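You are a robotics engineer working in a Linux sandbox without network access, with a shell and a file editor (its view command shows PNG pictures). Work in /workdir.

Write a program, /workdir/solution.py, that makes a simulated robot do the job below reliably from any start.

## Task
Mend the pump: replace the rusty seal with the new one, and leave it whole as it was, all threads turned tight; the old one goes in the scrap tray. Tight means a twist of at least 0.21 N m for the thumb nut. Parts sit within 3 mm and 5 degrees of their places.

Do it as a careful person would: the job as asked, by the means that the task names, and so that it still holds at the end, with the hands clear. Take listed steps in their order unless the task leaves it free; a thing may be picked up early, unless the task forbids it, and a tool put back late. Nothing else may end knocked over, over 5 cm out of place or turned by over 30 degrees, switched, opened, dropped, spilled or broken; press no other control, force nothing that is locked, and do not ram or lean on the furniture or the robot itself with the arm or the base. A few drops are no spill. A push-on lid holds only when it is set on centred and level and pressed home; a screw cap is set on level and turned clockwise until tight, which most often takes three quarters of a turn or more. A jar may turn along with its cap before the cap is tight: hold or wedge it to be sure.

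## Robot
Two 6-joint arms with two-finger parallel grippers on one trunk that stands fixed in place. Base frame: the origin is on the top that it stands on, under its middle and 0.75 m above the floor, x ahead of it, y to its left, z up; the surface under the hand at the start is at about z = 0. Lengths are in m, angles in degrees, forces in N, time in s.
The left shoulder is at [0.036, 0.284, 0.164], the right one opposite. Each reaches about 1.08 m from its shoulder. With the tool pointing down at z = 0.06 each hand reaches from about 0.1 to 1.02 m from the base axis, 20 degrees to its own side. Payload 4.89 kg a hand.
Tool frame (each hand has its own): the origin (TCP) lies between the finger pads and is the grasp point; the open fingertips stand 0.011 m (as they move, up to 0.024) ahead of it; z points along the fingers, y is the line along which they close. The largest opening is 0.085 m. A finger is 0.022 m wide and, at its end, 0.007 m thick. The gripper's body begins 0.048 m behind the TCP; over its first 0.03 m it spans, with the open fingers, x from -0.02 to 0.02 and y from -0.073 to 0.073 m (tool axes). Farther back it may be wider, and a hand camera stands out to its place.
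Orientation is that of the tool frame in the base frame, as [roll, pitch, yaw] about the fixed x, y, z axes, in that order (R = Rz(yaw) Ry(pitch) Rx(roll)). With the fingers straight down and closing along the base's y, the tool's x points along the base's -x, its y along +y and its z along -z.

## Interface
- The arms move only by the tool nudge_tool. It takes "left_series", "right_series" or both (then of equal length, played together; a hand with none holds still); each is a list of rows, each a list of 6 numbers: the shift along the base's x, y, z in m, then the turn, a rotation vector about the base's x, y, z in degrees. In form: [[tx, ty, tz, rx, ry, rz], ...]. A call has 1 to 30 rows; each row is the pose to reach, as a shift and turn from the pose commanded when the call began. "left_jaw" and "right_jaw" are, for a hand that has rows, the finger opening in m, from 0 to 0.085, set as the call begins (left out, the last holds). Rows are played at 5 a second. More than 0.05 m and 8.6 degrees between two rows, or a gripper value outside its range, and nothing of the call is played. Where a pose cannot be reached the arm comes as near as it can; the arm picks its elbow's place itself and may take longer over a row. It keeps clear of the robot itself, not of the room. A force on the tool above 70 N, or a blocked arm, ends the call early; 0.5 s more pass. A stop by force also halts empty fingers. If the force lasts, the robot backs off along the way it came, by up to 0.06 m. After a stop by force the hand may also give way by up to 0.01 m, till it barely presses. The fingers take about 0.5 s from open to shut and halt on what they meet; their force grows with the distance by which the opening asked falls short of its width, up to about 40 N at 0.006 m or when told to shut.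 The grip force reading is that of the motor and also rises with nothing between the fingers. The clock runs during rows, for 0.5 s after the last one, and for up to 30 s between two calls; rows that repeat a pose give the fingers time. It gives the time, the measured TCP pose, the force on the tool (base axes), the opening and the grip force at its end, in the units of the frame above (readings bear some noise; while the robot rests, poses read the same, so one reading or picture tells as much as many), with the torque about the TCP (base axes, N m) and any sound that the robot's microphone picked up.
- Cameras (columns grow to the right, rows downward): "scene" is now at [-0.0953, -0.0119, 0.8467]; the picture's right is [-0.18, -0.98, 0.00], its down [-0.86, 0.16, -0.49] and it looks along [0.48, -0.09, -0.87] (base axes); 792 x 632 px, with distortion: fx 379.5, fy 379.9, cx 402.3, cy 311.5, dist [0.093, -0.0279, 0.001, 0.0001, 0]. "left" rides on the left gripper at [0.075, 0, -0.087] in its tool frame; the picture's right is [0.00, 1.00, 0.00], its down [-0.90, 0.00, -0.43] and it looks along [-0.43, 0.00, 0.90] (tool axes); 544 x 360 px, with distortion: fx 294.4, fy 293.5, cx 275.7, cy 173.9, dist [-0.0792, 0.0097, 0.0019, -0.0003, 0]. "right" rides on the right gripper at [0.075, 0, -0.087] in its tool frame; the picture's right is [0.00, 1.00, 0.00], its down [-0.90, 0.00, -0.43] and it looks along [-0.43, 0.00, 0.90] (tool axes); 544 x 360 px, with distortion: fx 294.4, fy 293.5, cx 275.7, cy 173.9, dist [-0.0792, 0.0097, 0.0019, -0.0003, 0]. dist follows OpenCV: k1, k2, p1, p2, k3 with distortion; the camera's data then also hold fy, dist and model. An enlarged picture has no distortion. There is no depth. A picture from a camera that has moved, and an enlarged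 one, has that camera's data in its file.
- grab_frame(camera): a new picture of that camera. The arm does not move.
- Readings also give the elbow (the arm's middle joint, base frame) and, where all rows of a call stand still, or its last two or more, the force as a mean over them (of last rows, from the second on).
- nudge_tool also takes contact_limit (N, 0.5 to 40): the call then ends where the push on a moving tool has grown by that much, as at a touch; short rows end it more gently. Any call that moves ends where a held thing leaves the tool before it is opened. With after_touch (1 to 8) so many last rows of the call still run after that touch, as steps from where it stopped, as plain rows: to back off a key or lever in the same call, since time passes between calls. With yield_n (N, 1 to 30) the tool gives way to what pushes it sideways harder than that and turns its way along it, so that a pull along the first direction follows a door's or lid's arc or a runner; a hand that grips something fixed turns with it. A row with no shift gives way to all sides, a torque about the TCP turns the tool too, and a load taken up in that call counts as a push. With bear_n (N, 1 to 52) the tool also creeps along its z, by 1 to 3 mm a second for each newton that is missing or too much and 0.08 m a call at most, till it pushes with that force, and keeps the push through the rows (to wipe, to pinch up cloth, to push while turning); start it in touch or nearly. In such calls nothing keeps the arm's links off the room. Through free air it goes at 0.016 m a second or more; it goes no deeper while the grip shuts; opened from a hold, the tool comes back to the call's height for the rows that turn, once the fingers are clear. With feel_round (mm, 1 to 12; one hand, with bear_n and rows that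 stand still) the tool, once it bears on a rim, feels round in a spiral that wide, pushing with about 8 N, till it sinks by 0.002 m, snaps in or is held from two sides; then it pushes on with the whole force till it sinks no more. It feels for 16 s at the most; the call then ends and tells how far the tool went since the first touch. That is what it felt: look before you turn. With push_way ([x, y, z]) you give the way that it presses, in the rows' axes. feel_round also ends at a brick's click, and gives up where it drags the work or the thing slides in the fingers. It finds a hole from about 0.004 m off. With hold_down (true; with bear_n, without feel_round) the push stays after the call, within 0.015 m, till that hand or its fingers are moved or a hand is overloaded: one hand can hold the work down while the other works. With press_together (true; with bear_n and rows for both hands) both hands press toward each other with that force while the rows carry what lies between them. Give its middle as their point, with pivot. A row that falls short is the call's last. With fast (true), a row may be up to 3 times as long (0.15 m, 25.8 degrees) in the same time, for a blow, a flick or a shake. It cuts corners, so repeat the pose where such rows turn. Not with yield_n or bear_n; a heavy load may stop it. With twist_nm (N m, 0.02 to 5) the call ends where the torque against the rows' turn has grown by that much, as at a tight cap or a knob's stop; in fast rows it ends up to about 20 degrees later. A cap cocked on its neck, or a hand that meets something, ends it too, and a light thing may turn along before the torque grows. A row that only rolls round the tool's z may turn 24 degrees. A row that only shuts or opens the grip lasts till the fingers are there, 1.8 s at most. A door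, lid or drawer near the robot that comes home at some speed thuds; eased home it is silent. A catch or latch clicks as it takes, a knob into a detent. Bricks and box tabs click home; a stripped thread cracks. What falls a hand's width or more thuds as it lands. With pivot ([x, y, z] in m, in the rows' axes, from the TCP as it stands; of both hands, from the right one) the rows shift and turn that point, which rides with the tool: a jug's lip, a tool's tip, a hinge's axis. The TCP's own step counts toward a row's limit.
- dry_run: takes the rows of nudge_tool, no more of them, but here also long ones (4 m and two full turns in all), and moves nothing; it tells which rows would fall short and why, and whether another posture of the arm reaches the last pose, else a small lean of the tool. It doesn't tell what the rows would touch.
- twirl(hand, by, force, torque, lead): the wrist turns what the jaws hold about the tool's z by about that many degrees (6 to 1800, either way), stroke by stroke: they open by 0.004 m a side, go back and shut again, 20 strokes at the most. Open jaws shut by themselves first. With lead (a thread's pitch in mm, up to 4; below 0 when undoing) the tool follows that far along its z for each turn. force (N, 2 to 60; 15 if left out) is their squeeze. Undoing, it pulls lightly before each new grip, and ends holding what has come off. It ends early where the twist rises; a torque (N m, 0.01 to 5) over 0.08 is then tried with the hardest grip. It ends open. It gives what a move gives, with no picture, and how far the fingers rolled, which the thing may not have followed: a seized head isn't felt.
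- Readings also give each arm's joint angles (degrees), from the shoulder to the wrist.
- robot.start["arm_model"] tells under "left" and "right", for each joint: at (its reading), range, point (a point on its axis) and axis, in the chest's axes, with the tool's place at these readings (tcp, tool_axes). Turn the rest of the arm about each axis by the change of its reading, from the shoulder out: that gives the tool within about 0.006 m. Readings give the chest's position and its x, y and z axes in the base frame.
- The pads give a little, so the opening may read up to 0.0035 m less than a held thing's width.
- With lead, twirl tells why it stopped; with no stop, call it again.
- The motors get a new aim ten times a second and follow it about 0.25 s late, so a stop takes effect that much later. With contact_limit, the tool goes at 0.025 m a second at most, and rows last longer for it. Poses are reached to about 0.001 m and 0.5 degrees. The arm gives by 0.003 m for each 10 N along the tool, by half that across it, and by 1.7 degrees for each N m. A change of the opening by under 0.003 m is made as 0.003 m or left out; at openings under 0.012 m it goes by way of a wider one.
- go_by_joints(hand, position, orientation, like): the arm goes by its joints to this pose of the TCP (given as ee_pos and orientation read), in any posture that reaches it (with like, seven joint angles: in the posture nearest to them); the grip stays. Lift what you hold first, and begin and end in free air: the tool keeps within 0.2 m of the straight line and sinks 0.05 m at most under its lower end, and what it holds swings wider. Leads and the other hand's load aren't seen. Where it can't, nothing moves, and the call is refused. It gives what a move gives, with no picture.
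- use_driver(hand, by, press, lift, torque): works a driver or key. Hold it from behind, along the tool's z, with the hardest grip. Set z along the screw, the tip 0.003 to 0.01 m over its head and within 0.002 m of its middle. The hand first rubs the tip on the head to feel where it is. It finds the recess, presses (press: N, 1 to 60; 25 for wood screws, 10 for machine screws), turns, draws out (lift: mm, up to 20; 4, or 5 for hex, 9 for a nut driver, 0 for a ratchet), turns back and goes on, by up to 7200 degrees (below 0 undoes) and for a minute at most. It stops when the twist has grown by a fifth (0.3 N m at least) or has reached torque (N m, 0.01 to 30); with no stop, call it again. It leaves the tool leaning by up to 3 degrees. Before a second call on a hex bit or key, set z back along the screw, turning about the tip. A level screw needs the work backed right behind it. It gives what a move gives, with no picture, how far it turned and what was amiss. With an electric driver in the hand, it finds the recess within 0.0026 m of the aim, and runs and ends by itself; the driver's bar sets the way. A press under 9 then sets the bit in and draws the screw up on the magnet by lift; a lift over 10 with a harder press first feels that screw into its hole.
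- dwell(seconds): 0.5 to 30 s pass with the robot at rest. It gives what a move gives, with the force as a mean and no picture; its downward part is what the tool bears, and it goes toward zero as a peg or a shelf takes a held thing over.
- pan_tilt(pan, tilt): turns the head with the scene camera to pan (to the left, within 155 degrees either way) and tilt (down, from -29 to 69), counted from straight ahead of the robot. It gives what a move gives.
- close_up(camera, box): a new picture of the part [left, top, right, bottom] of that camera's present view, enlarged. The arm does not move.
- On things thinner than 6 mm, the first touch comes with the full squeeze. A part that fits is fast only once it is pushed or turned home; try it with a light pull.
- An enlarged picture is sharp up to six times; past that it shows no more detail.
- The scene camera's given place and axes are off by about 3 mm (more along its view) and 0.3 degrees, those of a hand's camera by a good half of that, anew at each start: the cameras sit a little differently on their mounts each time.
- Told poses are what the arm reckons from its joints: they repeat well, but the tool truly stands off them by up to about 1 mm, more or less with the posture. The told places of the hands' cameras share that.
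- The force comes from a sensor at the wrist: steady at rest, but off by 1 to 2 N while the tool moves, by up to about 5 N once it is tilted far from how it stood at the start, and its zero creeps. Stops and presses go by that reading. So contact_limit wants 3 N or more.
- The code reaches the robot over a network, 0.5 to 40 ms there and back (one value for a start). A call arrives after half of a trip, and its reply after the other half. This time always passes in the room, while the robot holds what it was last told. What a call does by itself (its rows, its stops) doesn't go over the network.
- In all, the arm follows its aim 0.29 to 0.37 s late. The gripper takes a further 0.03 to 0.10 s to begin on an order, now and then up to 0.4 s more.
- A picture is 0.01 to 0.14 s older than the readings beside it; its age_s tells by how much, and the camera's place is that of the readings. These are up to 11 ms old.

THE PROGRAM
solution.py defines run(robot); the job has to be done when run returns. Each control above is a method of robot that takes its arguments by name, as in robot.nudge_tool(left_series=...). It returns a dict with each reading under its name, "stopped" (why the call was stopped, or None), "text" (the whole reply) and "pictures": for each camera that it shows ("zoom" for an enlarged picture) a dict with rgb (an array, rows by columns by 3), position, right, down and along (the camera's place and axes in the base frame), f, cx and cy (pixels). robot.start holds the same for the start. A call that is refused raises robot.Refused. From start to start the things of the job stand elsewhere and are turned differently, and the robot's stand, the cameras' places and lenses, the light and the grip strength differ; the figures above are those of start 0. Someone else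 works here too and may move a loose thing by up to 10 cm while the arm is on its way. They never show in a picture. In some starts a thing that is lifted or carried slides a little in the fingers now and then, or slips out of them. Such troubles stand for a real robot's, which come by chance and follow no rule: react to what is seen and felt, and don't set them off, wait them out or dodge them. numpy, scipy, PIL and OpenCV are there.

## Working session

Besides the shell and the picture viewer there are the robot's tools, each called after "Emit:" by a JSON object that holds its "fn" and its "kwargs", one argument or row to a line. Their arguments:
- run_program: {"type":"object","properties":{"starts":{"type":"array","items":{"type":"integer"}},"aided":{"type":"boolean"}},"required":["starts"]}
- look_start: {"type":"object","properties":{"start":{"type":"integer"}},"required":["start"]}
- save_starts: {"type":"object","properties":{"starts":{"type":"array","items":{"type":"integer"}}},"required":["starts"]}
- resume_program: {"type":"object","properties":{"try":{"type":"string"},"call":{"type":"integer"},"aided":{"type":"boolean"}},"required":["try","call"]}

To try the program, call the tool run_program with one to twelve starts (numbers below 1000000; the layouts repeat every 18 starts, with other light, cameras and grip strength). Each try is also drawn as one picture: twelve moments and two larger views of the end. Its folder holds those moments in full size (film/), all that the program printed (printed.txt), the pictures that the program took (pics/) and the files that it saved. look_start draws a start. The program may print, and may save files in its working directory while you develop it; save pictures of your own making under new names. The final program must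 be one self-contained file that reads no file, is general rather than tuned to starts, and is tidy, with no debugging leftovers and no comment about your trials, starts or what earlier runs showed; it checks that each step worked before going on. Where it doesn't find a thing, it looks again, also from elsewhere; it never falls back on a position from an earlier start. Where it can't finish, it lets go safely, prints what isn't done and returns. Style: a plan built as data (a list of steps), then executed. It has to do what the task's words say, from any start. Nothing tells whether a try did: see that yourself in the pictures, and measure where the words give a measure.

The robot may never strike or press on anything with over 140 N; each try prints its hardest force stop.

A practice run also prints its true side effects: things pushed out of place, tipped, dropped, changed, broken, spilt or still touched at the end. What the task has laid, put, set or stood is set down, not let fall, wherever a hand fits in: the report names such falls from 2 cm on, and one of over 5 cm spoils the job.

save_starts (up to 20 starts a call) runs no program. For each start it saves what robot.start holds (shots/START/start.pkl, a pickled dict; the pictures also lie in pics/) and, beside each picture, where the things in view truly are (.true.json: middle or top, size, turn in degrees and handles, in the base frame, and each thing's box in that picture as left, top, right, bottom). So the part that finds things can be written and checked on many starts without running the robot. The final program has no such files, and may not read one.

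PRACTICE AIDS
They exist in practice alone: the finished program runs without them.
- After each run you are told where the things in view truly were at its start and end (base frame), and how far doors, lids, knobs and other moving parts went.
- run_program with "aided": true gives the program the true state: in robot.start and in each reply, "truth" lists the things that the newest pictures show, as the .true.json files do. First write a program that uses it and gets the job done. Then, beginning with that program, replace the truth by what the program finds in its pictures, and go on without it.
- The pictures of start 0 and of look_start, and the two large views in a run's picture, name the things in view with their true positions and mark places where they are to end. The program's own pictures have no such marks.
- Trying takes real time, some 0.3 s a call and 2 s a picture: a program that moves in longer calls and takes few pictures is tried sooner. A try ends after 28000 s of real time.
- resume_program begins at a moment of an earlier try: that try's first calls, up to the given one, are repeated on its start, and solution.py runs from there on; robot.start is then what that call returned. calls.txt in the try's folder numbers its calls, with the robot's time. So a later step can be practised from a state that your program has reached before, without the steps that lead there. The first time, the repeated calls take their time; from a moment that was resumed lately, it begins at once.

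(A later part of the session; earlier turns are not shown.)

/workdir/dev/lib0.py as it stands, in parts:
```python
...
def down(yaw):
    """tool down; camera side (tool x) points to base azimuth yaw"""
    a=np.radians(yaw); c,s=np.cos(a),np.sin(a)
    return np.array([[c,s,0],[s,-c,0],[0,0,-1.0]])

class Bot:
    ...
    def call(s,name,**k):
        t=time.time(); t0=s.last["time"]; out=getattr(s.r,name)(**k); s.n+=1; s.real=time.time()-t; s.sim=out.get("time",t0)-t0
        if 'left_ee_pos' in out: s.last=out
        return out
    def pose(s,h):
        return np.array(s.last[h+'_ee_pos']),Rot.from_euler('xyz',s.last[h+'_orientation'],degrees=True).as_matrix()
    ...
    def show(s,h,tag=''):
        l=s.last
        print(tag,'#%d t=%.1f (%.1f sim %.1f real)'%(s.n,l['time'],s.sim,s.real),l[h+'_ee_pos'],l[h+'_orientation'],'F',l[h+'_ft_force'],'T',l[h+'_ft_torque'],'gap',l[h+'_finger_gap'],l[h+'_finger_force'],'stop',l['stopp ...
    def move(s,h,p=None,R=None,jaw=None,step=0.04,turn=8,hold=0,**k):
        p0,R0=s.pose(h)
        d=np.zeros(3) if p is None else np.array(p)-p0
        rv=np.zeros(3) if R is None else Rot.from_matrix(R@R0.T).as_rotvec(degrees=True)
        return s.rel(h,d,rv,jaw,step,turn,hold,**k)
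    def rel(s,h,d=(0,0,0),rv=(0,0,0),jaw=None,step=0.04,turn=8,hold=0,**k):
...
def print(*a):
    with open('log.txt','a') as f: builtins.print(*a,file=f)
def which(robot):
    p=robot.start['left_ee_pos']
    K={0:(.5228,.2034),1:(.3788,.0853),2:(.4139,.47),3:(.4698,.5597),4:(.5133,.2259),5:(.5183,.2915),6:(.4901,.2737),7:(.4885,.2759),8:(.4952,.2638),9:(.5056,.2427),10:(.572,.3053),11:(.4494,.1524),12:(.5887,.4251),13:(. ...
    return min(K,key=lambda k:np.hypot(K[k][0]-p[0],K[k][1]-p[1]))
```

Emit:
{"fn": "run_program", "kwargs": {
  "starts": [4,5,6,7,8,9,10],
  "aided": true
}}

```text
start 4: the program ran to its end; ended at 27 s after 24 calls; force stops 0; side effects: none; picture: runs/007_start4/film.png
truly, at the start (base frame, m): new seal middle [0.258, -0.096, 0.006], turned 155.0 degrees; diffuser plate middle [0.195, 0.1, 0.158], turned -90.0 degrees; pump cover middle [0.204, 0.1, 0.176], turned -90.0 degrees; shaft cap middle [0.195, 0.1, 0.165], turned -90.0 degrees; thumb nut middle [0.257, 0.1, 0.169], turned -90.0 degrees; thumb nut middle [0.164, 0.154, 0.169], turned -90.0 degrees; thumb nut middle [0.164, 0.046, 0.169], turned -90.0 degrees; pump scrap top [0.205, -0.23, 0.004], turned -90.0 degrees; leaflet middle [0.466, 0.287, 0.133], turned -71.0 degrees
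truly, at the end (base frame, m): new seal middle [0.258, -0.096, 0.006], turned 155.0 degrees; diffuser plate middle [0.195, 0.1, 0.158], turned -90.0 degrees; pump cover middle [0.204, 0.1, 0.176], turned -90.0 degrees; shaft cap middle [0.195, 0.1, 0.165], turned -90.0 degrees; thumb nut middle [0.257, 0.1, 0.169], turned 0.0 degrees; thumb nut middle [0.164, 0.154, 0.169], turned -90.0 degrees; thumb nut middle [0.164, 0.046, 0.169], turned -90.0 degrees; pump scrap top [0.205, -0.23, 0.004], turned -90.0 degrees; spare pump motor middle [0.196, 0.089, 0.09], turned -90.0 degrees; leaflet middle [0.466, 0.287, 0.133], turned -71.0 degrees; scrap tray middle [0.205, -0.23, 0.014], turned -90.0 degrees

start 5: the program ran to its end; ended at 34 s after 18 calls; force stops 0; side effects: pump motor was pushed out of place; pump cover is still touched; picture: runs/007_start5/film.png
truly, at the start (base frame, m): new seal middle [0.031, -0.206, 0.006], turned -1.0 degrees; diffuser plate middle [0.195, 0.1, 0.158], turned -90.0 degrees; pump cover middle [0.204, 0.1, 0.176], turned -90.0 degrees; shaft cap middle [0.195, 0.1, 0.165], turned -90.0 degrees; thumb nut middle [0.257, 0.1, 0.169], turned -90.0 degrees; thumb nut middle [0.164, 0.154, 0.169], turned -90.0 degrees; thumb nut middle [0.164, 0.046, 0.169], turned -90.0 degrees; pump scrap top [0.215, -0.095, 0.004], turned -32.0 degrees; leaflet middle [0.467, 0.293, 0.133], turned -88.0 degrees; spares box middle [0.555, -0.34, 0.035], turned -96.0 degrees
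truly, at the end (base frame, m): new seal middle [0.031, -0.206, 0.006], turned -1.0 degrees; diffuser plate middle [0.248, 0.112, 0.158], turned -49.0 degrees; pump cover middle [0.254, 0.117, 0.176], turned -49.0 degrees; shaft cap middle [0.248, 0.111, 0.165], turned -49.0 degrees; thumb nut middle [0.295, 0.152, 0.17], turned -3.0 degrees; thumb nut middle [0.189, 0.132, 0.169], turned -48.0 degrees; thumb nut middle [0.26, 0.05, 0.169], turned -49.0 degrees; pump scrap top [0.215, -0.095, 0.004], turned -32.0 degrees; spare pump motor middle [0.256, 0.104, 0.09], turned -49.0 degrees; scrap tray middle [0.215, -0.095, 0.014], turned -32.0 degrees; leaflet middle [0.467, 0.293, 0.133], turned -88.0 degrees

start 6: the program ran to its end; ended at 34 s after 18 calls; force stops 0; side effects: pump nut0 is still touched; picture: runs/007_start6/film.png
truly, at the start (base frame, m): new seal middle [0.265, -0.06, 0.006], turned 152.0 degrees; diffuser plate middle [0.195, 0.1, 0.158], turned -90.0 degrees; pump cover middle [0.204, 0.1, 0.176], turned -90.0 degrees; shaft cap middle [0.195, 0.1, 0.165], turned -90.0 degrees; thumb nut middle [0.257, 0.1, 0.169], turned -90.0 degrees; thumb nut middle [0.164, 0.154, 0.169], turned -90.0 degrees; thumb nut middle [0.164, 0.046, 0.169], turned -90.0 degrees; pump scrap top [0.205, -0.23, 0.004], turned -90.0 degrees; leaflet middle [0.454, 0.359, 0.133], turned -92.0 degrees; spares box middle [0.555, -0.34, 0.035], turned -96.0 degrees
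truly, at the end (base frame, m): new seal middle [0.265, -0.06, 0.006], turned 152.0 degrees; diffuser plate middle [0.195, 0.1, 0.158], turned -90.0 degrees; pump cover middle [0.204, 0.1, 0.176], turned -90.0 degrees; shaft cap middle [0.195, 0.1, 0.165], turned -90.0 degrees; thumb nut middle [0.257, 0.1, 0.177], turned -179.0 degrees; thumb nut middle [0.164, 0.154, 0.169], turned -90.0 degrees; thumb nut middle [0.164, 0.046, 0.169], turned -90.0 degrees; pump scrap top [0.205, -0.23, 0.004], turned -90.0 degrees; spare pump motor middle [0.196, 0.089, 0.09], turned -90.0 degrees; leaflet middle [0.454, 0.359, 0.133], turned -92.0 degrees; scrap tray middle [0.205, -0.23, 0.014], turned -90.0 degrees

start 7: the program ran to its end; ended at 35 s after 18 calls; force stops 0; side effects: none; picture: runs/007_start7/film.png
truly, at the start (base frame, m): new seal middle [0.064, -0.064, 0.006], turned 81.0 degrees; diffuser plate middle [0.195, 0.1, 0.158], turned -90.0 degrees; pump cover middle [0.204, 0.1, 0.176], turned -90.0 degrees; shaft cap middle [0.195, 0.1, 0.165], turned -90.0 degrees; thumb nut middle [0.257, 0.1, 0.169], turned -90.0 degrees; thumb nut middle [0.164, 0.154, 0.169], turned -90.0 degrees; thumb nut middle [0.164, 0.046, 0.169], turned -90.0 degrees; pump scrap top [0.205, -0.23, 0.004], turned -90.0 degrees; leaflet middle [0.46, 0.359, 0.133], turned -75.0 degrees; spares box middle [0.555, -0.34, 0.035], turned -96.0 degrees
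truly, at the end (base frame, m): new seal middle [0.064, -0.064, 0.006], turned 81.0 degrees; diffuser plate middle [0.202, 0.119, 0.158], turned -65.0 degrees; pump cover middle [0.21, 0.123, 0.176], turned -66.0 degrees; shaft cap middle [0.202, 0.12, 0.165], turned -66.0 degrees; thumb nut middle [0.258, 0.145, 0.17], turned 176.0 degrees; thumb nut middle [0.151, 0.156, 0.169], turned -66.0 degrees; thumb nut middle [0.195, 0.058, 0.169], turned -66.0 degrees; pump scrap top [0.205, -0.23, 0.004], turned -90.0 degrees; spare pump motor middle [0.207, 0.11, 0.09], turned -66.0 degrees; leaflet middle [0.46, 0.359, 0.133], turned -75.0 degrees; scrap tray middle [0.205, -0.23, 0.014], turned -90.0 degrees

start 8: the program ran to its end; ended at 34 s after 18 calls; force stops 0; side effects: none; picture: runs/007_start8/film.png
truly, at the start (base frame, m): new seal middle [0.209, -0.073, 0.006], turned 122.0 degrees; diffuser plate middle [0.195, 0.1, 0.158], turned -90.0 degrees; pump cover middle [0.204, 0.1, 0.176], turned -90.0 degrees; shaft cap middle [0.195, 0.1, 0.165], turned -90.0 degrees; thumb nut middle [0.257, 0.1, 0.169], turned -90.0 degrees; thumb nut middle [0.164, 0.154, 0.169], turned -90.0 degrees; thumb nut middle [0.164, 0.046, 0.169], turned -90.0 degrees; pump scrap top [0.205, -0.23, 0.004], turned -90.0 degrees; leaflet middle [0.393, 0.45, 0.133], turned -80.0 degrees
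truly, at the end (base frame, m): new seal middle [0.209, -0.073, 0.006], turned 122.0 degrees; diffuser plate middle [0.219, 0.108, 0.158], turned -60.0 degrees; pump cover middle [0.227, 0.114, 0.176], turned -59.0 degrees; shaft cap middle [0.219, 0.109, 0.165], turned -59.0 degrees; thumb nut middle [0.272, 0.141, 0.169], turned 59.0 degrees; thumb nut middle [0.165, 0.139, 0.169], turned -59.0 degrees; thumb nut middle [0.22, 0.047, 0.169], turned -59.0 degrees; pump scrap top [0.205, -0.23, 0.004], turned -90.0 degrees; spare pump motor middle [0.226, 0.1, 0.09], turned -59.0 degrees; leaflet middle [0.393, 0.45, 0.133], turned -80.0 degrees; scrap tray middle [0.205, -0.23, 0.014], turned -90.0 degrees

start 9: the program ran to its end; ended at 35 s after 18 calls; force stops 0; side effects: none; picture: runs/007_start9/film.png
truly, at the start (base frame, m): new seal middle [0.079, -0.116, 0.006], turned -50.0 degrees; diffuser plate middle [0.195, 0.1, 0.158], turned -90.0 degrees; pump cover middle [0.204, 0.1, 0.176], turned -90.0 degrees; shaft cap middle [0.195, 0.1, 0.165], turned -90.0 degrees; thumb nut middle [0.257, 0.1, 0.169], turned -90.0 degrees; thumb nut middle [0.164, 0.154, 0.169], turned -90.0 degrees; thumb nut middle [0.164, 0.046, 0.169], turned -90.0 degrees; pump scrap top [0.205, -0.23, 0.004], turned -90.0 degrees; leaflet middle [0.526, 0.34, 0.133], turned -89.0 degrees; spares box middle [0.555, -0.34, 0.035], turned -96.0 degrees
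truly, at the end (base frame, m): new seal middle [0.079, -0.116, 0.006], turned -50.0 degrees; diffuser plate middle [0.207, 0.116, 0.158], turned -62.0 degrees; pump cover middle [0.214, 0.12, 0.176], turned -63.0 degrees; shaft cap middle [0.206, 0.116, 0.165], turned -63.0 degrees; thumb nut middle [0.261, 0.145, 0.17], turned 101.0 degrees; thumb nut middle [0.154, 0.149, 0.169], turned -63.0 degrees; thumb nut middle [0.203, 0.054, 0.169], turned -62.0 degrees; pump scrap top [0.205, -0.23, 0.004], turned -90.0 degrees; spare pump motor middle [0.212, 0.107, 0.09], turned -63.0 degrees; leaflet middle [0.526, 0.34, 0.133], turned -89.0 degrees; scrap tray middle [0.205, -0.23, 0.014], turned -90.0 degrees

start 10: the program ran to its end; ended at 34 s after 18 calls; force stops 0; side effects: none; picture: runs/007_start10/film.png
truly, at the start (base frame, m): new seal middle [0.211, -0.228, 0.006], turned -67.0 degrees; diffuser plate middle [0.195, 0.1, 0.158], turned -90.0 degrees; pump cover middle [0.204, 0.1, 0.176], turned -90.0 degrees; shaft cap middle [0.195, 0.1, 0.165], turned -90.0 degrees; thumb nut middle [0.257, 0.1, 0.169], turned -90.0 degrees; thumb nut middle [0.164, 0.154, 0.169], turned -90.0 degrees; thumb nut middle [0.164, 0.046, 0.169], turned -90.0 degrees; pump scrap top [0.201, -0.108, 0.004], turned 179.0 degrees; leaflet middle [0.482, 0.39, 0.133], turned -90.0 degrees; spares box middle [0.555, -0.34, 0.035], turned -96.0 degrees
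truly, at the end (base frame, m): new seal middle [0.211, -0.228, 0.006], turned -67.0 degrees; diffuser plate middle [0.208, 0.118, 0.158], turned -62.0 degrees; pump cover middle [0.214, 0.122, 0.176], turned -63.0 degrees; shaft cap middle [0.206, 0.118, 0.165], turned -63.0 degrees; thumb nut middle [0.261, 0.146, 0.17], turned 92.0 degrees; thumb nut middle [0.154, 0.151, 0.169], turned -63.0 degrees; thumb nut middle [0.204, 0.056, 0.169], turned -63.0 degrees; pump scrap top [0.201, -0.108, 0.004], turned 179.0 degrees; spare pump motor middle [0.212, 0.108, 0.09], turned -63.0 degrees; scrap tray middle [0.201, -0.108, 0.014], turned 179.0 degrees; leaflet middle [0.482, 0.39, 0.133], turned -90.0 degrees
```

```bash
cd /workdir; for d in runs/007*; do ls $d | tr '\n' ' '; sed 's/ q \[.*//' $(find $d -name log.txt) | tail -n +5; done
```

```text
calls.txt film film.png log.txt pics printed.txt solution.py back #6 t=9.5 (1.6 sim 6.9 real) [0.2571, 0.0997, 0.1887] [-179.7, 0.3, -89.9] F [0.9, -0.3, -0.3] T [0.04, 0.13, 0.02] gap 0.036 0.1 stop None
    nut [0.257, 0.1, 0.169] 0.0 0
 #10 t=12.7 (1.1 sim 5.5 real) [0.2824, 0.1004, 0.1932] [179.8, 0.2, -90.3] F [0.2, -0.3, -0.1] T [0.05, -0.01, 0.01] gap 0.0 30.6 stop None
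    nut [0.257, 0.1, 0.169] 0.0 0
 #12 t=13.8 (1.1 sim 12.7 real) [0.282, 0.1001, 0.1937] [-179.2, -0.2, -90.0] F [14.3, -0.4, -1.4] T [0.01, -0.21, 0.0] gap 0.0 30.5 stop None
orbit #13 t=20.4 (6.6 sim 67.3 real) [0.2764, 0.1003, 0.1959] [180.0, -0.2, -89.8] F [0.8, -0.5, -0.3] T [0.07, 0.08, 0.02] gap 0.0 30.7 stop None
    nut [0.261, 0.146, 0.17] -18.0 0
orbit #15 t=27.1 (6.7 sim 44.0 real) [0.2765, 0.1, 0.199] [180.0, -0.2, -89.8] F [0.9, 0.2, -0.6] T [-0.01, 0.12, 0.01] gap 0.0 30.9 stop None
    nut [0.261, 0.146, 0.17] -151.0 0
orbit #17 t=33.7 (6.6 sim 33.7 real) [0.2769, 0.1003, 0.2021] [180.0, -0.2, -89.8] F [0.3, 0.1, -1.1] T [-0.03, 0.0, 0.01] gap 0.0 30.4 stop None
    nut [0.261, 0.146, 0.17] 92.0 0
calls.txt film film.png log.txt pics printed.txt solution.py back #6 t=9.6 (1.6 sim 7.3 real) [0.2574, 0.0995, 0.1889] [179.9, 0.1, -90.1] F [0.5, -0.2, -0.1] T [0.04, 0.09, 0.01] gap 0.036 0.1 stop None
    nut [0.257, 0.1, 0.169] 0.0 0
push #8 t=10.5 (0.9 sim 2.1 real) [0.2605, 0.0996, 0.189] [179.9, 0.1, -90.0] F [-0.1, -0.5, 0.0] T [0.07, 0.0, 0.01] gap 0.036 0.2 stop None
dwell #9 t=11.5 (1.0 sim 3.1 real) [0.2605, 0.0996, 0.189] [179.9, 0.1, -90.0] F [0.0, -0.3, 0.0] T [0.05, 0.01, 0.0] gap 0.036 0.0 stop None
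push #10 t=12.3 (0.8 sim 4.9 real) [0.2611, 0.0996, 0.1892] [179.9, 0.1, -90.0] F [-1.2, -0.1, 0.5] T [0.01, -0.02, 0.01] gap 0.036 1.0 stop None
dwell #11 t=13.3 (1.0 sim 13.0 real) [0.2611, 0.0996, 0.1892] [179.9, 0.1, -90.0] F [-1.4, 0.0, 0.5] T [0.02, -0.03, 0.02] gap 0.036 0.8 stop None
push #12 t=14.2 (0.9 sim 9.5 real) [0.2613, 0.0996, 0.1891] [179.8, 0.1, -90.0] F [-3.0, -0.3, 0.6] T [0.05, 0.07, 0.01] gap 0.0365 1.9 stop None
dwell #13 t=15.2 (1.0 sim 9.4 real) [0.2614, 0.0996, 0.1891] [179.7, 0.1, -90.0] F [-3.6, -0.4, 0.7] T [0.04, 0.05, 0.01] gap 0.0365 1.3 stop None
push #14 t=16.1 (0.9 sim 8.6 real) [0.2616, 0.0996, 0.189] [179.6, 0.1, -89.9] F [-5.9, -0.5, 0.8] T [0.06, 0.1, 0.01] gap 0.0368 3.0 stop None
dwell #15 t=17.1 (1.0 sim 13.0 real) [0.2616, 0.0996, 0.189] [179.6, 0.1, -89.9] F [-6.0, -0.4, 1.0] T [0.04, 0.08, 0.01] gap 0.0368 2.6 stop None
push #16 t=17.9 (0.8 sim 9.1 real) [0.262, 0.0996, 0.1886] [179.5, 0.1, -89.9] F [-8.7, -0.7, 1.1] T [0.08, 0.16, 0.01] gap 0.0368 4.6 stop None
dwell #17 t=18.9 (1.0 sim 10.2 real) [0.262, 0.0996, 0.1886] [179.4, 0.1, -89.9] F [-9.1, -0.6, 1.1] T [0.05, 0.11, 0.02] gap 0.0368 4.1 stop None
jaw 0.028 #19 t=20.8 (1.0 sim 11.2 real) [0.2578, 0.0998, 0.188] [179.6, 0.1, -89.9] F [-5.9, 0.1, 0.8] T [-0.01, 0.15, 0.01] gap 0.0288 3.0 stop None
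dwell #20 t=21.9 (1.1 sim 14.6 real) [0.2578, 0.0998, 0.188] [179.6, 0.1, -89.9] F [-6.0, -0.2, 0.5] T [0.01, 0.15, 0.01] gap 0.0288 2.6 stop None
jaw 0.027 #22 t=24.6 (1.1 sim 12.5 real) [0.2573, 0.0998, 0.1879] [179.4, 0.1, -89.9] F [-0.9, 0.4, -0.4] T [0.0, 0.04, 0.01] gap 0.028 2.9 stop None
dwell #23 t=25.6 (1.0 sim 10.9 real) [0.2573, 0.0998, 0.1879] [179.4, 0.1, -89.9] F [-0.8, 0.5, -0.6] T [-0.04, 0.04, 0.01] gap 0.028 2.4 stop None
calls.txt film film.png log.txt pics printed.txt solution.py back #6 t=9.7 (1.7 sim 7.6 real) [0.2565, 0.1001, 0.1881] [179.8, 0.0, -90.1] F [0.3, 0.3, 0.2] T [-0.05, 0.05, 0.0] gap 0.037 0.0 stop None
    nut [0.257, 0.1, 0.169] 0.0 0
 #10 t=12.9 (1.0 sim 6.7 real) [0.2813, 0.0999, 0.1954] [-179.9, -0.1, -90.0] F [-1.3, -2.0, 5.7] T [-0.08, 0.11, 0.02] gap 0.0 37.9 stop None
    nut [0.257, 0.1, 0.169] 0.0 0
 #12 t=14.0 (1.1 sim 12.2 real) [0.2797, 0.1, 0.1957] [-179.4, 0.0, -90.0] F [9.7, -1.6, 11.6] T [-0.03, -0.03, 0.01] gap 0.0 37.5 stop None
orbit #13 t=20.7 (6.7 sim 133.2 real) [0.2758, 0.1002, 0.1932] [-179.9, -0.2, -90.0] F [0.0, 0.1, -0.1] T [-0.02, -0.03, -0.01] gap 0.0 37.9 stop None
    nut [0.281, 0.144, 0.17] -3.0 0
    nut [0.25, 0.041, 0.169] -46.0 0
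orbit #15 t=27.4 (6.7 sim 143.1 real) [0.2767, 0.1003, 0.1963] [-179.9, -0.3, -90.0] F [1.5, -0.6, 1.1] T [-0.02, 0.03, 0.0] gap 0.0 37.6 stop None
    nut [0.287, 0.142, 0.17] -2.0 0
    nut [0.254, 0.04, 0.169] -49.0 0
orbit #17 t=34.1 (6.7 sim 121.7 real) [0.2774, 0.0987, 0.1984] [-179.7, -0.5, -90.1] F [4.5, -6.2, 0.7] T [-0.06, -0.13, -0.02] gap 0.0 37.7 stop None
    nut [0.295, 0.152, 0.17] -3.0 0
    nut [0.26, 0.05, 0.169] -49.0 0
calls.txt film film.png log.txt pics printed.txt solution.py back #6 t=9.4 (1.6 sim 6.7 real) [0.2569, 0.0999, 0.1879] [-179.9, 0.0, -90.0] F [-0.1, 0.0, 0.0] T [0.0, -0.02, 0.0] gap 0.0361 0.0 stop None
    nut [0.257, 0.1, 0.169] 0.0 0
 #10 t=12.6 (1.1 sim 3.5 real) [0.2825, 0.1, 0.1931] [179.6, 0.0, -89.9] F [0.1, -0.4, 0.3] T [0.05, 0.0, 0.0] gap 0.0 27.5 stop None
    nut [0.257, 0.1, 0.169] 0.0 0
 #12 t=13.6 (1.0 sim 10.6 real) [0.2821, 0.1001, 0.1935] [-179.1, 0.0, -90.0] F [13.4, -0.4, -1.1] T [0.03, -0.21, 0.01] gap 0.0 27.2 stop None
orbit #13 t=20.3 (6.7 sim 74.1 real) [0.2813, 0.0987, 0.1978] [-179.3, -0.2, -89.9] F [11.1, -4.9, 3.3] T [-0.04, -0.21, 0.07] gap 0.0 26.7 stop None
    nut [0.257, 0.1, 0.172] 173.0 0
orbit #15 t=26.9 (6.6 sim 75.8 real) [0.2816, 0.0984, 0.2007] [-179.3, -0.2, -89.9] F [10.9, -5.6, 2.9] T [0.01, -0.12, 0.05] gap 0.0 27.2 stop None
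    nut [0.257, 0.1, 0.176] -10.0 0
orbit #17 t=33.6 (6.7 sim 67.0 real) [0.2777, 0.0998, 0.2028] [-179.8, -0.1, -89.9] F [0.9, -0.8, 0.6] T [0.07, 0.01, -0.01] gap 0.0 27.6 stop None
    nut [0.257, 0.1, 0.177] -179.0 0
calls.txt film film.png log.txt pics printed.txt solution.py back #6 t=10.3 (1.7 sim 7.5 real) [0.2571, 0.0999, 0.1885] [179.9, -0.3, -90.2] F [-0.2, 0.0, 0.1] T [0.0, -0.02, 0.01] gap 0.036 0.0 stop None
    nut [0.257, 0.1, 0.169] 0.0 0
 #10 t=13.7 (1.1 sim 4.2 real) [0.2824, 0.0999, 0.1933] [180.0, 0.2, -90.1] F [0.4, -0.4, 0.4] T [0.03, 0.0, 0.02] gap 0.0 34.3 stop None
    nut [0.257, 0.1, 0.169] 0.0 0
 #12 t=14.8 (1.1 sim 12.5 real) [0.282, 0.0999, 0.1935] [-179.2, 0.0, -89.9] F [14.7, 1.1, -1.9] T [0.09, -0.22, 0.01] gap 0.0 33.7 stop None
orbit #13 t=21.6 (6.8 sim 65.2 real) [0.276, 0.1001, 0.1957] [-179.9, -0.2, -89.7] F [0.3, -0.9, -0.1] T [0.14, 0.03, 0.03] gap 0.0 33.7 stop None
    nut [0.258, 0.145, 0.17] -19.0 0
orbit #15 t=28.3 (6.7 sim 29.5 real) [0.2764, 0.1, 0.199] [-179.9, -0.2, -89.7] F [0.2, -0.4, -0.2] T [0.07, 0.02, 0.02] gap 0.0 34.1 stop None
    nut [0.258, 0.145, 0.17] -114.0 0
orbit #17 t=35.0 (6.7 sim 33.3 real) [0.2765, 0.1002, 0.2023] [180.0, -0.2, -89.7] F [-0.3, -0.4, -0.6] T [0.06, -0.07, 0.03] gap 0.0 33.6 stop None
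    nut [0.258, 0.145, 0.17] 176.0 0
calls.txt film film.png log.txt pics printed.txt solution.py back #6 t=9.4 (1.7 sim 7.7 real) [0.2571, 0.0995, 0.1878] [-179.9, 0.0, -90.3] F [0.3, 0.3, -0.5] T [-0.04, 0.05, 0.01] gap 0.036 0.1 stop None
    nut [0.257, 0.1, 0.169] 0.0 0
 #10 t=12.6 (1.1 sim 6.9 real) [0.2824, 0.1007, 0.1936] [179.7, -0.1, -90.2] F [1.4, 0.5, 2.6] T [0.0, -0.02, 0.0] gap 0.0 31.3 stop None
    nut [0.257, 0.1, 0.169] 0.0 0
 #12 t=13.7 (1.1 sim 13.9 real) [0.2807, 0.0998, 0.1945] [-178.9, 0.2, -89.9] F [18.9, 1.2, 3.5] T [-0.04, -0.24, -0.01] gap 0.0 31.2 stop None
orbit #13 t=20.4 (6.7 sim 93.0 real) [0.2745, 0.0995, 0.1951] [-179.9, 0.0, -89.7] F [-0.6, 0.0, 0.1] T [0.0, -0.11, -0.01] gap 0.0 31.5 stop None
    nut [0.269, 0.142, 0.17] -5.0 0
orbit #15 t=27.0 (6.6 sim 69.7 real) [0.2745, 0.0991, 0.1977] [-179.9, 0.0, -89.7] F [-0.6, 0.7, 0.1] T [-0.1, -0.1, 0.0] gap 0.0 31.4 stop None
    nut [0.272, 0.142, 0.17] -171.0 0
orbit #17 t=33.7 (6.7 sim 60.9 real) [0.2748, 0.0996, 0.2012] [-179.9, 0.0, -89.7] F [-0.4, 0.4, -0.2] T [-0.07, -0.07, 0.0] gap 0.0 31.0 stop None
    nut [0.272, 0.141, 0.169] 59.0 0
calls.txt film film.png log.txt pics printed.txt solution.py back #6 t=10.4 (1.7 sim 7.6 real) [0.2575, 0.0996, 0.188] [-179.8, -0.3, -90.0] F [0.9, 0.0, -0.1] T [0.0, 0.12, 0.0] gap 0.0368 0.1 stop None
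    nut [0.257, 0.1, 0.169] 0.0 0
 #10 t=13.7 (1.1 sim 7.7 real) [0.2826, 0.0997, 0.1935] [179.8, -0.2, -89.9] F [1.6, 0.5, 1.1] T [0.02, 0.05, 0.0] gap 0.0 34.8 stop None
    nut [0.257, 0.1, 0.169] 0.0 0
 #12 t=14.8 (1.1 sim 11.8 real) [0.2813, 0.1001, 0.1945] [-179.2, 0.3, -90.1] F [18.7, -0.3, 1.8] T [-0.06, -0.22, -0.01] gap 0.0 34.7 stop None
orbit #13 t=21.5 (6.7 sim 85.5 real) [0.2753, 0.1003, 0.1952] [179.9, 0.2, -90.0] F [1.2, -0.7, -0.5] T [0.1, 0.16, 0.0] gap 0.0 34.8 stop None
    nut [0.261, 0.145, 0.171] 15.0 0
orbit #15 t=28.2 (6.7 sim 41.2 real) [0.2752, 0.1003, 0.1988] [179.9, 0.2, -89.9] F [0.9, -0.8, -0.8] T [0.11, 0.1, 0.0] gap 0.0 34.7 stop None
    nut [0.261, 0.145, 0.17] -166.0 0
orbit #17 t=34.9 (6.7 sim 27.5 real) [0.2751, 0.1006, 0.201] [179.9, 0.2, -90.0] F [0.9, -0.4, -0.3] T [0.05, 0.12, 0.0] gap 0.0 34.9 stop None
    nut [0.261, 0.145, 0.17] 101.0 0
```

```bash
cd /workdir
cat >> dev/lib0.py <<'E'
def ray(pic,uv):
    uv=np.atleast_2d(np.array(uv,float)); K=np.array([[pic['f'],0,pic['cx']],[0,pic.get('fy',pic['f']),pic['cy']],[0,0,1]])
    n=cv2.undistortPoints(uv[:,None],K,np.array(pic.get('dist',np.zeros(5)),float))[:,0]
    return n[:,:1]*np.array(pic['right'])+n[:,1:]*np.array(pic['down'])+np.array(pic['along'])
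def on_plane(pic,uv,z):
    d=ray(pic,uv); p=np.array(pic['position']); return p+d*((z-p[2])/d[:,2:])
E
cat > dev/e5.py <<'E'
def run(robot):
    b=Bot(robot); h='right'; v=which(robot); print('variant',v)
    C=np.array([0.195,0.1])
    def things(o): return o['truth']['things'] if isinstance(o['truth'],dict) else o['truth']
    def look(box=(170,130,380,320),near=None,r=0.03):
        o=b.call('close_up',camera='right',box=list(box)) if box else b.call('grab_frame',camera='right')
        print('  pic',b.n)
        p=b.pose(h)[0] if near is None else near
        for x in things(o):
            c=x.get('centre',x.get('top'))
            if np.hypot(c[0]-p[0],c[1]-p[1])<r: print('    ',x['name'],c,x['size'],x['yaw'],x.get('tilt'),x.get('foot_top_z'))
        return things(o)
    def F(): return np.array(b.last[h+'_ft_force'])
    def over(xy,z,yaw=None,jaw=None,zt=0.27):
        p=b.pose(h)[0]
        if p[2]<zt-0.01: b.move(h,[p[0],p[1],zt])
        b.move(h,[xy[0],xy[1],zt],None if yaw is None else down(yaw),jaw=jaw,hold=1)
        b.move(h,[xy[0],xy[1],z],None if yaw is None else down(yaw),hold=1)
    def mid():  # roll wrist to q6=0
        b.rel(h,rv=[0,0,b.last[h+'_joint angles'][6]],turn=24)
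    def setdown(xy,dz,jaw):
        over(xy,dz+0.012)
        b.rel(h,[0,0,-0.025],step=0.002,contact_limit=4); b.show(h,'set')
        b.rel(h,jaw=jaw); b.rel(h,[0,0,0.05]); look()
    def undo(c):
        over(c,0.24,-120,0.040)
        b.rel(h,rv=[0,0,b.last[h+'_joint angles'][6]-170],turn=24,hold=1)
        b.move(h,[c[0],c[1],0.188],down(b.yaw(h)),hold=1); b.show(h)
        for k in range(17):
            rows=[[0,0,0,0,0,0]]+[[0,0,0.00118*(i+1)/15,0,0,340*(i+1)/15] for i in range(15)]
            pull=0.0025 if k>=5 else 0
            if pull: rows[-1][2]+=pull; rows[-2][2]+=pull/2
            b.call('nudge_tool',right_series=rows,right_jaw=0.0 if k==0 else 0.025); b.show(h,'stroke %d'%k)
            if pull and F()[2]>-2.5:
                b.rel(h,[0,0,0.003]); b.show(h,'test')
                if F()[2]>-3:
                    b.rel(h,[0,0,0.02],step=0.004,contact_limit=10); b.show(h,'lift'); look(); return
                pull+=0.003
            b.rel(h,[0,0,-pull],[0,0,-340],turn=24,jaw=0.036)
            if k>=4 and c[0]>0.23: look()
    b.move(h,[0.25,0.0,0.40],down(-135))
    studs=[C+0.062*np.array([np.cos(a),np.sin(a)]) for a in np.radians([0,120,240])]
    spots=[(0.36,0.0),(0.36,-0.06),(0.36,-0.12)]
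    undo(studs[0]); mid(); setdown(spots[0],0.027,0.045)
    if v in (7,9):
        b.move(h,[0.36,0.0,0.05]);  look()
        b.move(h,[0.36,0.0,0.027],hold=1); b.rel(h,jaw=0.024); b.show(h,'grip')
        over(studs[0],0.215,-120); look()
        b.rel(h,rv=[0,0,b.last[h+'_joint angles'][6]+170],turn=24,hold=1)
        b.move(h,[*studs[0],0.211],down(b.yaw(h)),hold=1); look()
        b.rel(h,[0,0,-0.025],step=0.002,contact_limit=4); b.show(h,'touch'); look()
        for k in range(18):
            rows=[[0,0,0,0,0,0]]+[[0,0,-0.00118*(i+1)/15,0,0,-340*(i+1)/15] for i in range(15)]
            y0=b.last[h+'_joint angles'][6]
            o=b.call('nudge_tool',right_series=rows,right_jaw=0.025 if v==7 else 0.0,twist_nm=0.15 if v==7 else 0.3); b.show(h,'stroke %d'%k); print(o['text'].split('time:')[0],o['text'].split('chest axes')[-1][50:])
            stop=o['stopped']
            if stop: b.call('dwell',seconds=0.5); b.show(h,'dwell')
            b.rel(h,jaw=0.036)
            b.rel(h,rv=[0,0,b.last[h+'_joint angles'][6]+170],turn=24); T=look()
            if stop and k>3: break
        o=b.call('twirl',hand=h,by=60,force=40,lead=1.25,torque=0.3); b.show(h,'twirl'); print(o['text'].split('time:')[0],o['text'].split('chest axes')[-1][50:]); look()
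        return
    for i in (1,2):
        undo(studs[i]); mid(); setdown(spots[i],0.027,0.045)
    print('NUTS OFF',b.n)
    def views():
        for yaw,z in ((-120,0.26),(-120,0.21),(-30,0.21)):
            over(C,z+0.02,yaw,0.06,zt=0.24); T=look((150,90,400,290),r=0.04)
        return T
    def take(name,T,depth,jaw,spot):
        x=[t for t in T if name in t['name']][0]; top=x['foot_top_z'][1]; foot=x['foot_top_z'][0]
        z=top-depth+0.022
        b.move(h,[*C,z+0.02],down(-180),jaw=jaw,hold=1)
        b.move(h,[*C,z],step=0.004,contact_limit=5); b.show(h,name+' at'); look()
        b.rel(h,jaw=0.0); b.show(h,'grip'); z=b.pose(h)[0][2]
        for k in range(7):
            b.rel(h,[0,0,0.002]); b.show(h,'pull')
            if k>=2 and F()[2]>-3: break
        look()
        b.rel(h,[0,0,0.04],step=0.008); b.show(h,'up'); look((100,100,450,355))
        setdown(spot,z-foot,jaw)
    over(C,0.25,-180,0.06); T=look(None,r=0.04)
    take('cover',T,0.011,0.05,(0.47,-0.03))
    T=views(); take('diffuser',T,0.011,0.055,(0.45,-0.16))
    T=views(); take('cap',T,0.010,0.036,(0.36,-0.18))
    T=views(); take('impeller',T,0.009,0.04,(0.35,-0.27))
    T=views(); take('rusty',T,0.009,0.036,(0.30,-0.18))
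    T=views()
E
cat dev/lib0.py dev/e5.py > solution.py; python3 - <<'E'
import json,sys
sys.path.insert(0,'dev')
from lib0 import on_plane
import numpy as np
p=json.load(open('runs/004_start4/pics/008_zoom.json'))
print(on_plane(p,[[226,203],[314,203],[241,203],[301,203]],0.198))
for z in (0.175,0.18,0.185): print(on_plane(p,[[207,175],[334,175]],z))
for z in (0.16,0.165): print(on_plane(p,[[146,145],[397,145]],z))
E
```

```text
[[0.2117034  0.09751992 0.198     ]
 [0.18128128 0.09785151 0.198     ]
 [0.2065214  0.0975764  0.198     ]
 [0.18577865 0.09780249 0.198     ]]
[[0.22144657 0.09785309 0.175     ]
 [0.17125702 0.09838531 0.175     ]]
[[0.22057849 0.09542769 0.18      ]
 [0.17205526 0.09594224 0.18      ]]
[[0.21971041 0.09300229 0.185     ]
 [0.1728535  0.09349917 0.185     ]]
[[0.24859426 0.09085613 0.16      ]
 [0.14307398 0.09194381 0.16      ]]
[[0.24698514 0.08886168 0.165     ]
 [0.14465085 0.08991652 0.165     ]]
```

Emit:
{"fn": "run_program", "kwargs": {
  "starts": [4,7,9],
  "aided": true
}}

```text
start 4: the program ran to its end; ended at 397 s after 230 calls; force stops 0; side effects: none; picture: runs/008_start4/film.png
truly, at the start (base frame, m): new seal middle [0.258, -0.096, 0.006], turned 155.0 degrees; diffuser plate middle [0.195, 0.1, 0.158], turned -90.0 degrees; pump cover middle [0.204, 0.1, 0.176], turned -90.0 degrees; shaft cap middle [0.195, 0.1, 0.165], turned -90.0 degrees; thumb nut middle [0.257, 0.1, 0.169], turned -90.0 degrees; thumb nut middle [0.164, 0.154, 0.169], turned -90.0 degrees; thumb nut middle [0.164, 0.046, 0.169], turned -90.0 degrees; pump scrap top [0.205, -0.23, 0.004], turned -90.0 degrees; leaflet middle [0.466, 0.287, 0.133], turned -71.0 degrees
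truly, at the end (base frame, m): impeller middle [0.351, -0.27, 0.01], turned -90.0 degrees; pump cover middle [0.479, -0.029, 0.022], turned -90.0 degrees; shaft cap middle [0.361, -0.179, 0.007], turned -90.0 degrees; thumb nut middle [0.36, 0.0, 0.008], turned -77.0 degrees; rusty seal middle [0.301, -0.18, 0.006], turned -90.0 degrees; pump scrap top [0.205, -0.23, 0.004], turned -90.0 degrees; spare pump motor middle [0.196, 0.089, 0.09], turned -90.0 degrees; leaflet middle [0.466, 0.287, 0.133], turned -71.0 degrees; scrap tray middle [0.205, -0.23, 0.014], turned -90.0 degrees

start 7: the program ran to its end; ended at 159 s after 76 calls; force stops 0; side effects: none; picture: runs/008_start7/film.png
truly, at the start (base frame, m): new seal middle [0.064, -0.064, 0.006], turned 81.0 degrees; diffuser plate middle [0.195, 0.1, 0.158], turned -90.0 degrees; pump cover middle [0.204, 0.1, 0.176], turned -90.0 degrees; shaft cap middle [0.195, 0.1, 0.165], turned -90.0 degrees; thumb nut middle [0.257, 0.1, 0.169], turned -90.0 degrees; thumb nut middle [0.164, 0.154, 0.169], turned -90.0 degrees; thumb nut middle [0.164, 0.046, 0.169], turned -90.0 degrees; pump scrap top [0.205, -0.23, 0.004], turned -90.0 degrees; leaflet middle [0.46, 0.359, 0.133], turned -75.0 degrees; spares box middle [0.555, -0.34, 0.035], turned -96.0 degrees
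truly, at the end (base frame, m): new seal middle [0.064, -0.064, 0.006], turned 81.0 degrees; diffuser plate middle [0.195, 0.1, 0.158], turned -90.0 degrees; pump cover middle [0.204, 0.1, 0.176], turned -90.0 degrees; shaft cap middle [0.195, 0.1, 0.165], turned -90.0 degrees; thumb nut middle [0.257, 0.1, 0.17], turned 53.0 degrees; thumb nut middle [0.164, 0.154, 0.169], turned -90.0 degrees; thumb nut middle [0.164, 0.046, 0.169], turned -90.0 degrees; pump scrap top [0.205, -0.23, 0.004], turned -90.0 degrees; spare pump motor middle [0.196, 0.089, 0.09], turned -90.0 degrees; leaflet middle [0.46, 0.359, 0.133], turned -75.0 degrees; scrap tray middle [0.205, -0.23, 0.014], turned -90.0 degrees

start 9: the program ran to its end; ended at 170 s after 78 calls; force stops 0; side effects: none; picture: runs/008_start9/film.png
truly, at the start (base frame, m): new seal middle [0.079, -0.116, 0.006], turned -50.0 degrees; diffuser plate middle [0.195, 0.1, 0.158], turned -90.0 degrees; pump cover middle [0.204, 0.1, 0.176], turned -90.0 degrees; shaft cap middle [0.195, 0.1, 0.165], turned -90.0 degrees; thumb nut middle [0.257, 0.1, 0.169], turned -90.0 degrees; thumb nut middle [0.164, 0.154, 0.169], turned -90.0 degrees; thumb nut middle [0.164, 0.046, 0.169], turned -90.0 degrees; pump scrap top [0.205, -0.23, 0.004], turned -90.0 degrees; leaflet middle [0.526, 0.34, 0.133], turned -89.0 degrees; spares box middle [0.555, -0.34, 0.035], turned -96.0 degrees
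truly, at the end (base frame, m): new seal middle [0.079, -0.116, 0.006], turned -50.0 degrees; diffuser plate middle [0.195, 0.1, 0.158], turned -90.0 degrees; pump cover middle [0.204, 0.1, 0.176], turned -90.0 degrees; shaft cap middle [0.195, 0.1, 0.165], turned -90.0 degrees; thumb nut middle [0.257, 0.1, 0.169], turned -179.0 degrees; thumb nut middle [0.164, 0.154, 0.169], turned -90.0 degrees; thumb nut middle [0.164, 0.046, 0.169], turned -90.0 degrees; pump scrap top [0.205, -0.23, 0.004], turned -90.0 degrees; spare pump motor middle [0.196, 0.089, 0.09], turned -90.0 degrees; leaflet middle [0.526, 0.34, 0.133], turned -89.0 degrees; scrap tray middle [0.205, -0.23, 0.014], turned -90.0 degrees
```

```bash
cd /workdir; sed 's/ q \[.*, / q6 /; s/ stop None//; s/ sim//; s/ real//' runs/008_start7/log.txt | cut -c1-230 | grep -v '^ *$' | grep -v '  pic'
```

```text
variant 7
 #5 t=9.4 (1.3 2.8) [0.2569, 0.1002, 0.1885] [-179.9, 0.1, 65.6] F [0.0, -0.6, 0.5] T [0.1, -0.03, 0.03] gap 0.0403 0.0 q6 169.6]
stroke 0 #6 t=13.5 (4.1 38.8) [0.2571, 0.1001, 0.1898] [180.0, 0.0, 45.4] F [-0.5, -0.1, 0.2] T [0.03, -0.08, -0.01] gap 0.0261 41.9 q6 -170.1]
stroke 1 #8 t=21.6 (4.4 40.1) [0.2571, 0.1001, 0.1907] [-180.0, 0.1, 45.6] F [0.5, -0.7, 0.3] T [0.12, 0.08, 0.01] gap 0.0281 20.4 q6 -170.4]
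stroke 2 #10 t=29.8 (4.4 33.6) [0.257, 0.1003, 0.192] [179.9, 0.1, 45.4] F [0.5, 0.5, 0.0] T [-0.03, 0.08, -0.02] gap 0.0261 40.0 q6 -170.1]
stroke 3 #12 t=37.8 (4.3 33.8) [0.257, 0.0998, 0.1928] [179.9, 0.2, 45.3] F [0.1, -0.1, 0.6] T [0.04, 0.02, -0.03] gap 0.0281 20.4 q6 -169.9]
stroke 4 #14 t=45.9 (4.4 37.2) [0.2567, 0.0999, 0.1944] [180.0, 0.1, 45.3] F [0.6, -0.5, 0.1] T [0.07, 0.08, -0.01] gap 0.0261 40.0 q6 -170.0]
     thumb nut [0.257, 0.1, 0.175] [0.028, 0.028, 0.016] 157.0 0 [0.167, 0.183]
stroke 5 #17 t=54.2 (4.6 37.9) [0.2568, 0.1001, 0.1956] [-180.0, 0.1, 45.5] F [0.4, 0.6, -9.3] T [0.07, -0.04, 0.0] gap 0.0281 20.3 q6 -170.2]
     thumb nut [0.257, 0.1, 0.176] [0.028, 0.028, 0.016] 137.0 0 [0.168, 0.184]
stroke 6 #20 t=63.1 (4.3 41.2) [0.2569, 0.1, 0.1994] [179.8, 0.2, 45.3] F [0.5, -0.5, -1.5] T [0.07, 0.06, 0.03] gap 0.0261 39.9 q6 -169.9]
test #21 t=64.0 (0.9 5.7) [0.2568, 0.1, 0.2023] [179.8, 0.2, 45.4] F [0.9, 0.0, -1.6] T [0.02, 0.12, 0.0] gap 0.0261 40.2 q6 -170.0]
lift #22 t=65.8 (1.8 5.0) [0.2568, 0.1001, 0.222] [179.8, 0.2, 45.4] F [0.3, -0.2, -1.5] T [0.03, 0.04, 0.01] gap 0.0261 40.7 q6 -170.0]
     thumb nut [0.257, 0.1, 0.203] [0.028, 0.028, 0.016] 113.0 0 [0.195, 0.211]
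set #28 t=75.3 (2.2 6.2) [0.3604, -0.0002, 0.0275] [179.9, 0.2, -124.5] F [0.5, -0.6, 0.6] T [0.07, 0.05, 0.02] gap 0.0261 40.0 stop stopped in row 9 (right hand): the force on the tool changed by as much as was asked; the command
     thumb nut [0.361, 0.0, 0.008] [0.028, 0.028, 0.016] -57.0 0 [0.0, 0.016]
     thumb nut [0.361, 0.0, 0.008] [0.028, 0.028, 0.016] -57.0 0 [0.0, 0.016]
grip #35 t=81.0 (1.3 4.4) [0.3596, 0.0004, 0.0264] [179.9, 0.2, -124.5] F [0.2, -0.4, 0.0] T [0.06, 0.05, 0.03] gap 0.0255 16.4 q6 -16.1]
     thumb nut [0.257, 0.101, 0.197] [0.028, 0.028, 0.016] -52.0 0 [0.189, 0.205]
     thumb nut [0.257, 0.1, 0.193] [0.028, 0.028, 0.016] 113.0 0 [0.185, 0.201]
touch #43 t=92.3 (2.7 14.4) [0.2572, 0.1001, 0.1948] [-179.8, 0.1, 45.3] F [-0.1, 0.1, 0.5] T [-0.04, -0.01, 0.02] gap 0.0255 16.4 stop stopped in row 11 (right hand): the force on the tool changed by as much as was asked; the com
     thumb nut [0.257, 0.1, 0.177] [0.028, 0.028, 0.016] 113.0 0 [0.168, 0.185]
stroke 0 #45 t=96.5 (4.2 38.5) [0.2571, 0.1001, 0.1934] [-179.8, 0.2, 65.3] F [0.6, -0.1, -0.3] T [0.01, 0.05, 0.07] gap 0.0281 19.9 q6 169.9]
 0]]
     thumb nut [0.257, 0.1, 0.175] [0.028, 0.028, 0.016] 154.0 0 [0.167, 0.183]
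stroke 1 #49 t=104.2 (2.9 23.1) [0.257, 0.0998, 0.1931] [-180.0, 0.2, -63.5] F [-0.1, -0.8, -0.5] T [0.01, 0.02, 0.03] gap 0.0281 19.5 stop stopped in row 6 (right hand): the held thing left the tool; the commanded pose is now the
 0]]
stopped in row 6 (right hand): the held thing left the tool; the commanded pose is now the measured one
dwell #50 t=105.2 (1.0 10.7) [0.257, 0.0998, 0.1931] [-180.0, 0.2, -63.4] F [-0.1, -0.4, -0.6] T [0.05, 0.01, -0.01] gap 0.0281 19.3 q6 -61.4]
     thumb nut [0.257, 0.1, 0.175] [0.028, 0.028, 0.016] 74.0 0 [0.167, 0.183]
stroke 2 #54 t=112.4 (4.3 40.2) [0.2568, 0.1, 0.192] [180.0, 0.3, 65.4] F [0.6, 0.1, -0.2] T [0.0, 0.08, 0.04] gap 0.0267 19.5 q6 169.9]
 0]]
     thumb nut [0.257, 0.1, 0.174] [0.028, 0.028, 0.016] 93.0 0 [0.166, 0.182]
stroke 3 #58 t=122.8 (5.5 50.9) [0.2571, 0.1, 0.1912] [-180.0, 0.2, 65.4] F [0.0, 0.4, -0.1] T [-0.04, -0.01, 0.04] gap 0.0281 19.7 q6 170.0]
 0]]
     thumb nut [0.257, 0.1, 0.173] [0.028, 0.028, 0.016] 114.0 0 [0.165, 0.181]
stroke 4 #62 t=132.2 (4.6 49.3) [0.257, 0.0999, 0.1893] [-179.9, 0.3, 65.2] F [0.3, -0.3, 0.3] T [0.06, 0.05, 0.06] gap 0.0261 2.4 q6 170.1]
 0]]
     thumb nut [0.257, 0.1, 0.172] [0.028, 0.028, 0.016] 134.0 0 [0.164, 0.18]
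stroke 5 #66 t=141.5 (4.5 47.4) [0.2569, 0.0998, 0.1883] [-179.9, 0.1, 65.5] F [0.1, -0.6, 0.4] T [0.09, 0.02, 0.06] gap 0.0281 20.0 q6 169.8]
 0]]
     thumb nut [0.257, 0.1, 0.17] [0.028, 0.028, 0.016] 153.0 0 [0.162, 0.178]
stroke 6 #70 t=148.4 (2.1 19.9) [0.2569, 0.0998, 0.1882] [-180.0, 0.2, -27.7] F [0.2, -0.1, -0.7] T [-0.01, 0.05, 0.07] gap 0.0281 9.8 stop stopped in row 6 (right hand): the held thing left the tool; the commanded pose is now the
 0]]
stopped in row 6 (right hand): the held thing left the tool; the commanded pose is now the measured one
dwell #71 t=149.5 (1.1 11.4) [0.2569, 0.0998, 0.1882] [-180.0, 0.2, -23.2] F [0.4, -0.2, 0.4] T [0.02, 0.04, 0.01] gap 0.0281 19.9 q6 -101.6]
     thumb nut [0.257, 0.1, 0.17] [0.028, 0.028, 0.016] 115.0 0 [0.162, 0.178]
twirl #75 t=159.1 (6.7 62.3) [0.2571, 0.0999, 0.1877] [179.9, 0.1, -14.8] F [0.1, -0.1, -0.2] T [0.01, 0.01, 0.03] gap 0.0389 0.1 q6 -109.9]
 0]]
fingers rolled: 60.0
strokes: 1
     thumb nut [0.257, 0.1, 0.17] [0.028, 0.028, 0.016] 53.0 0 [0.162, 0.178]
```

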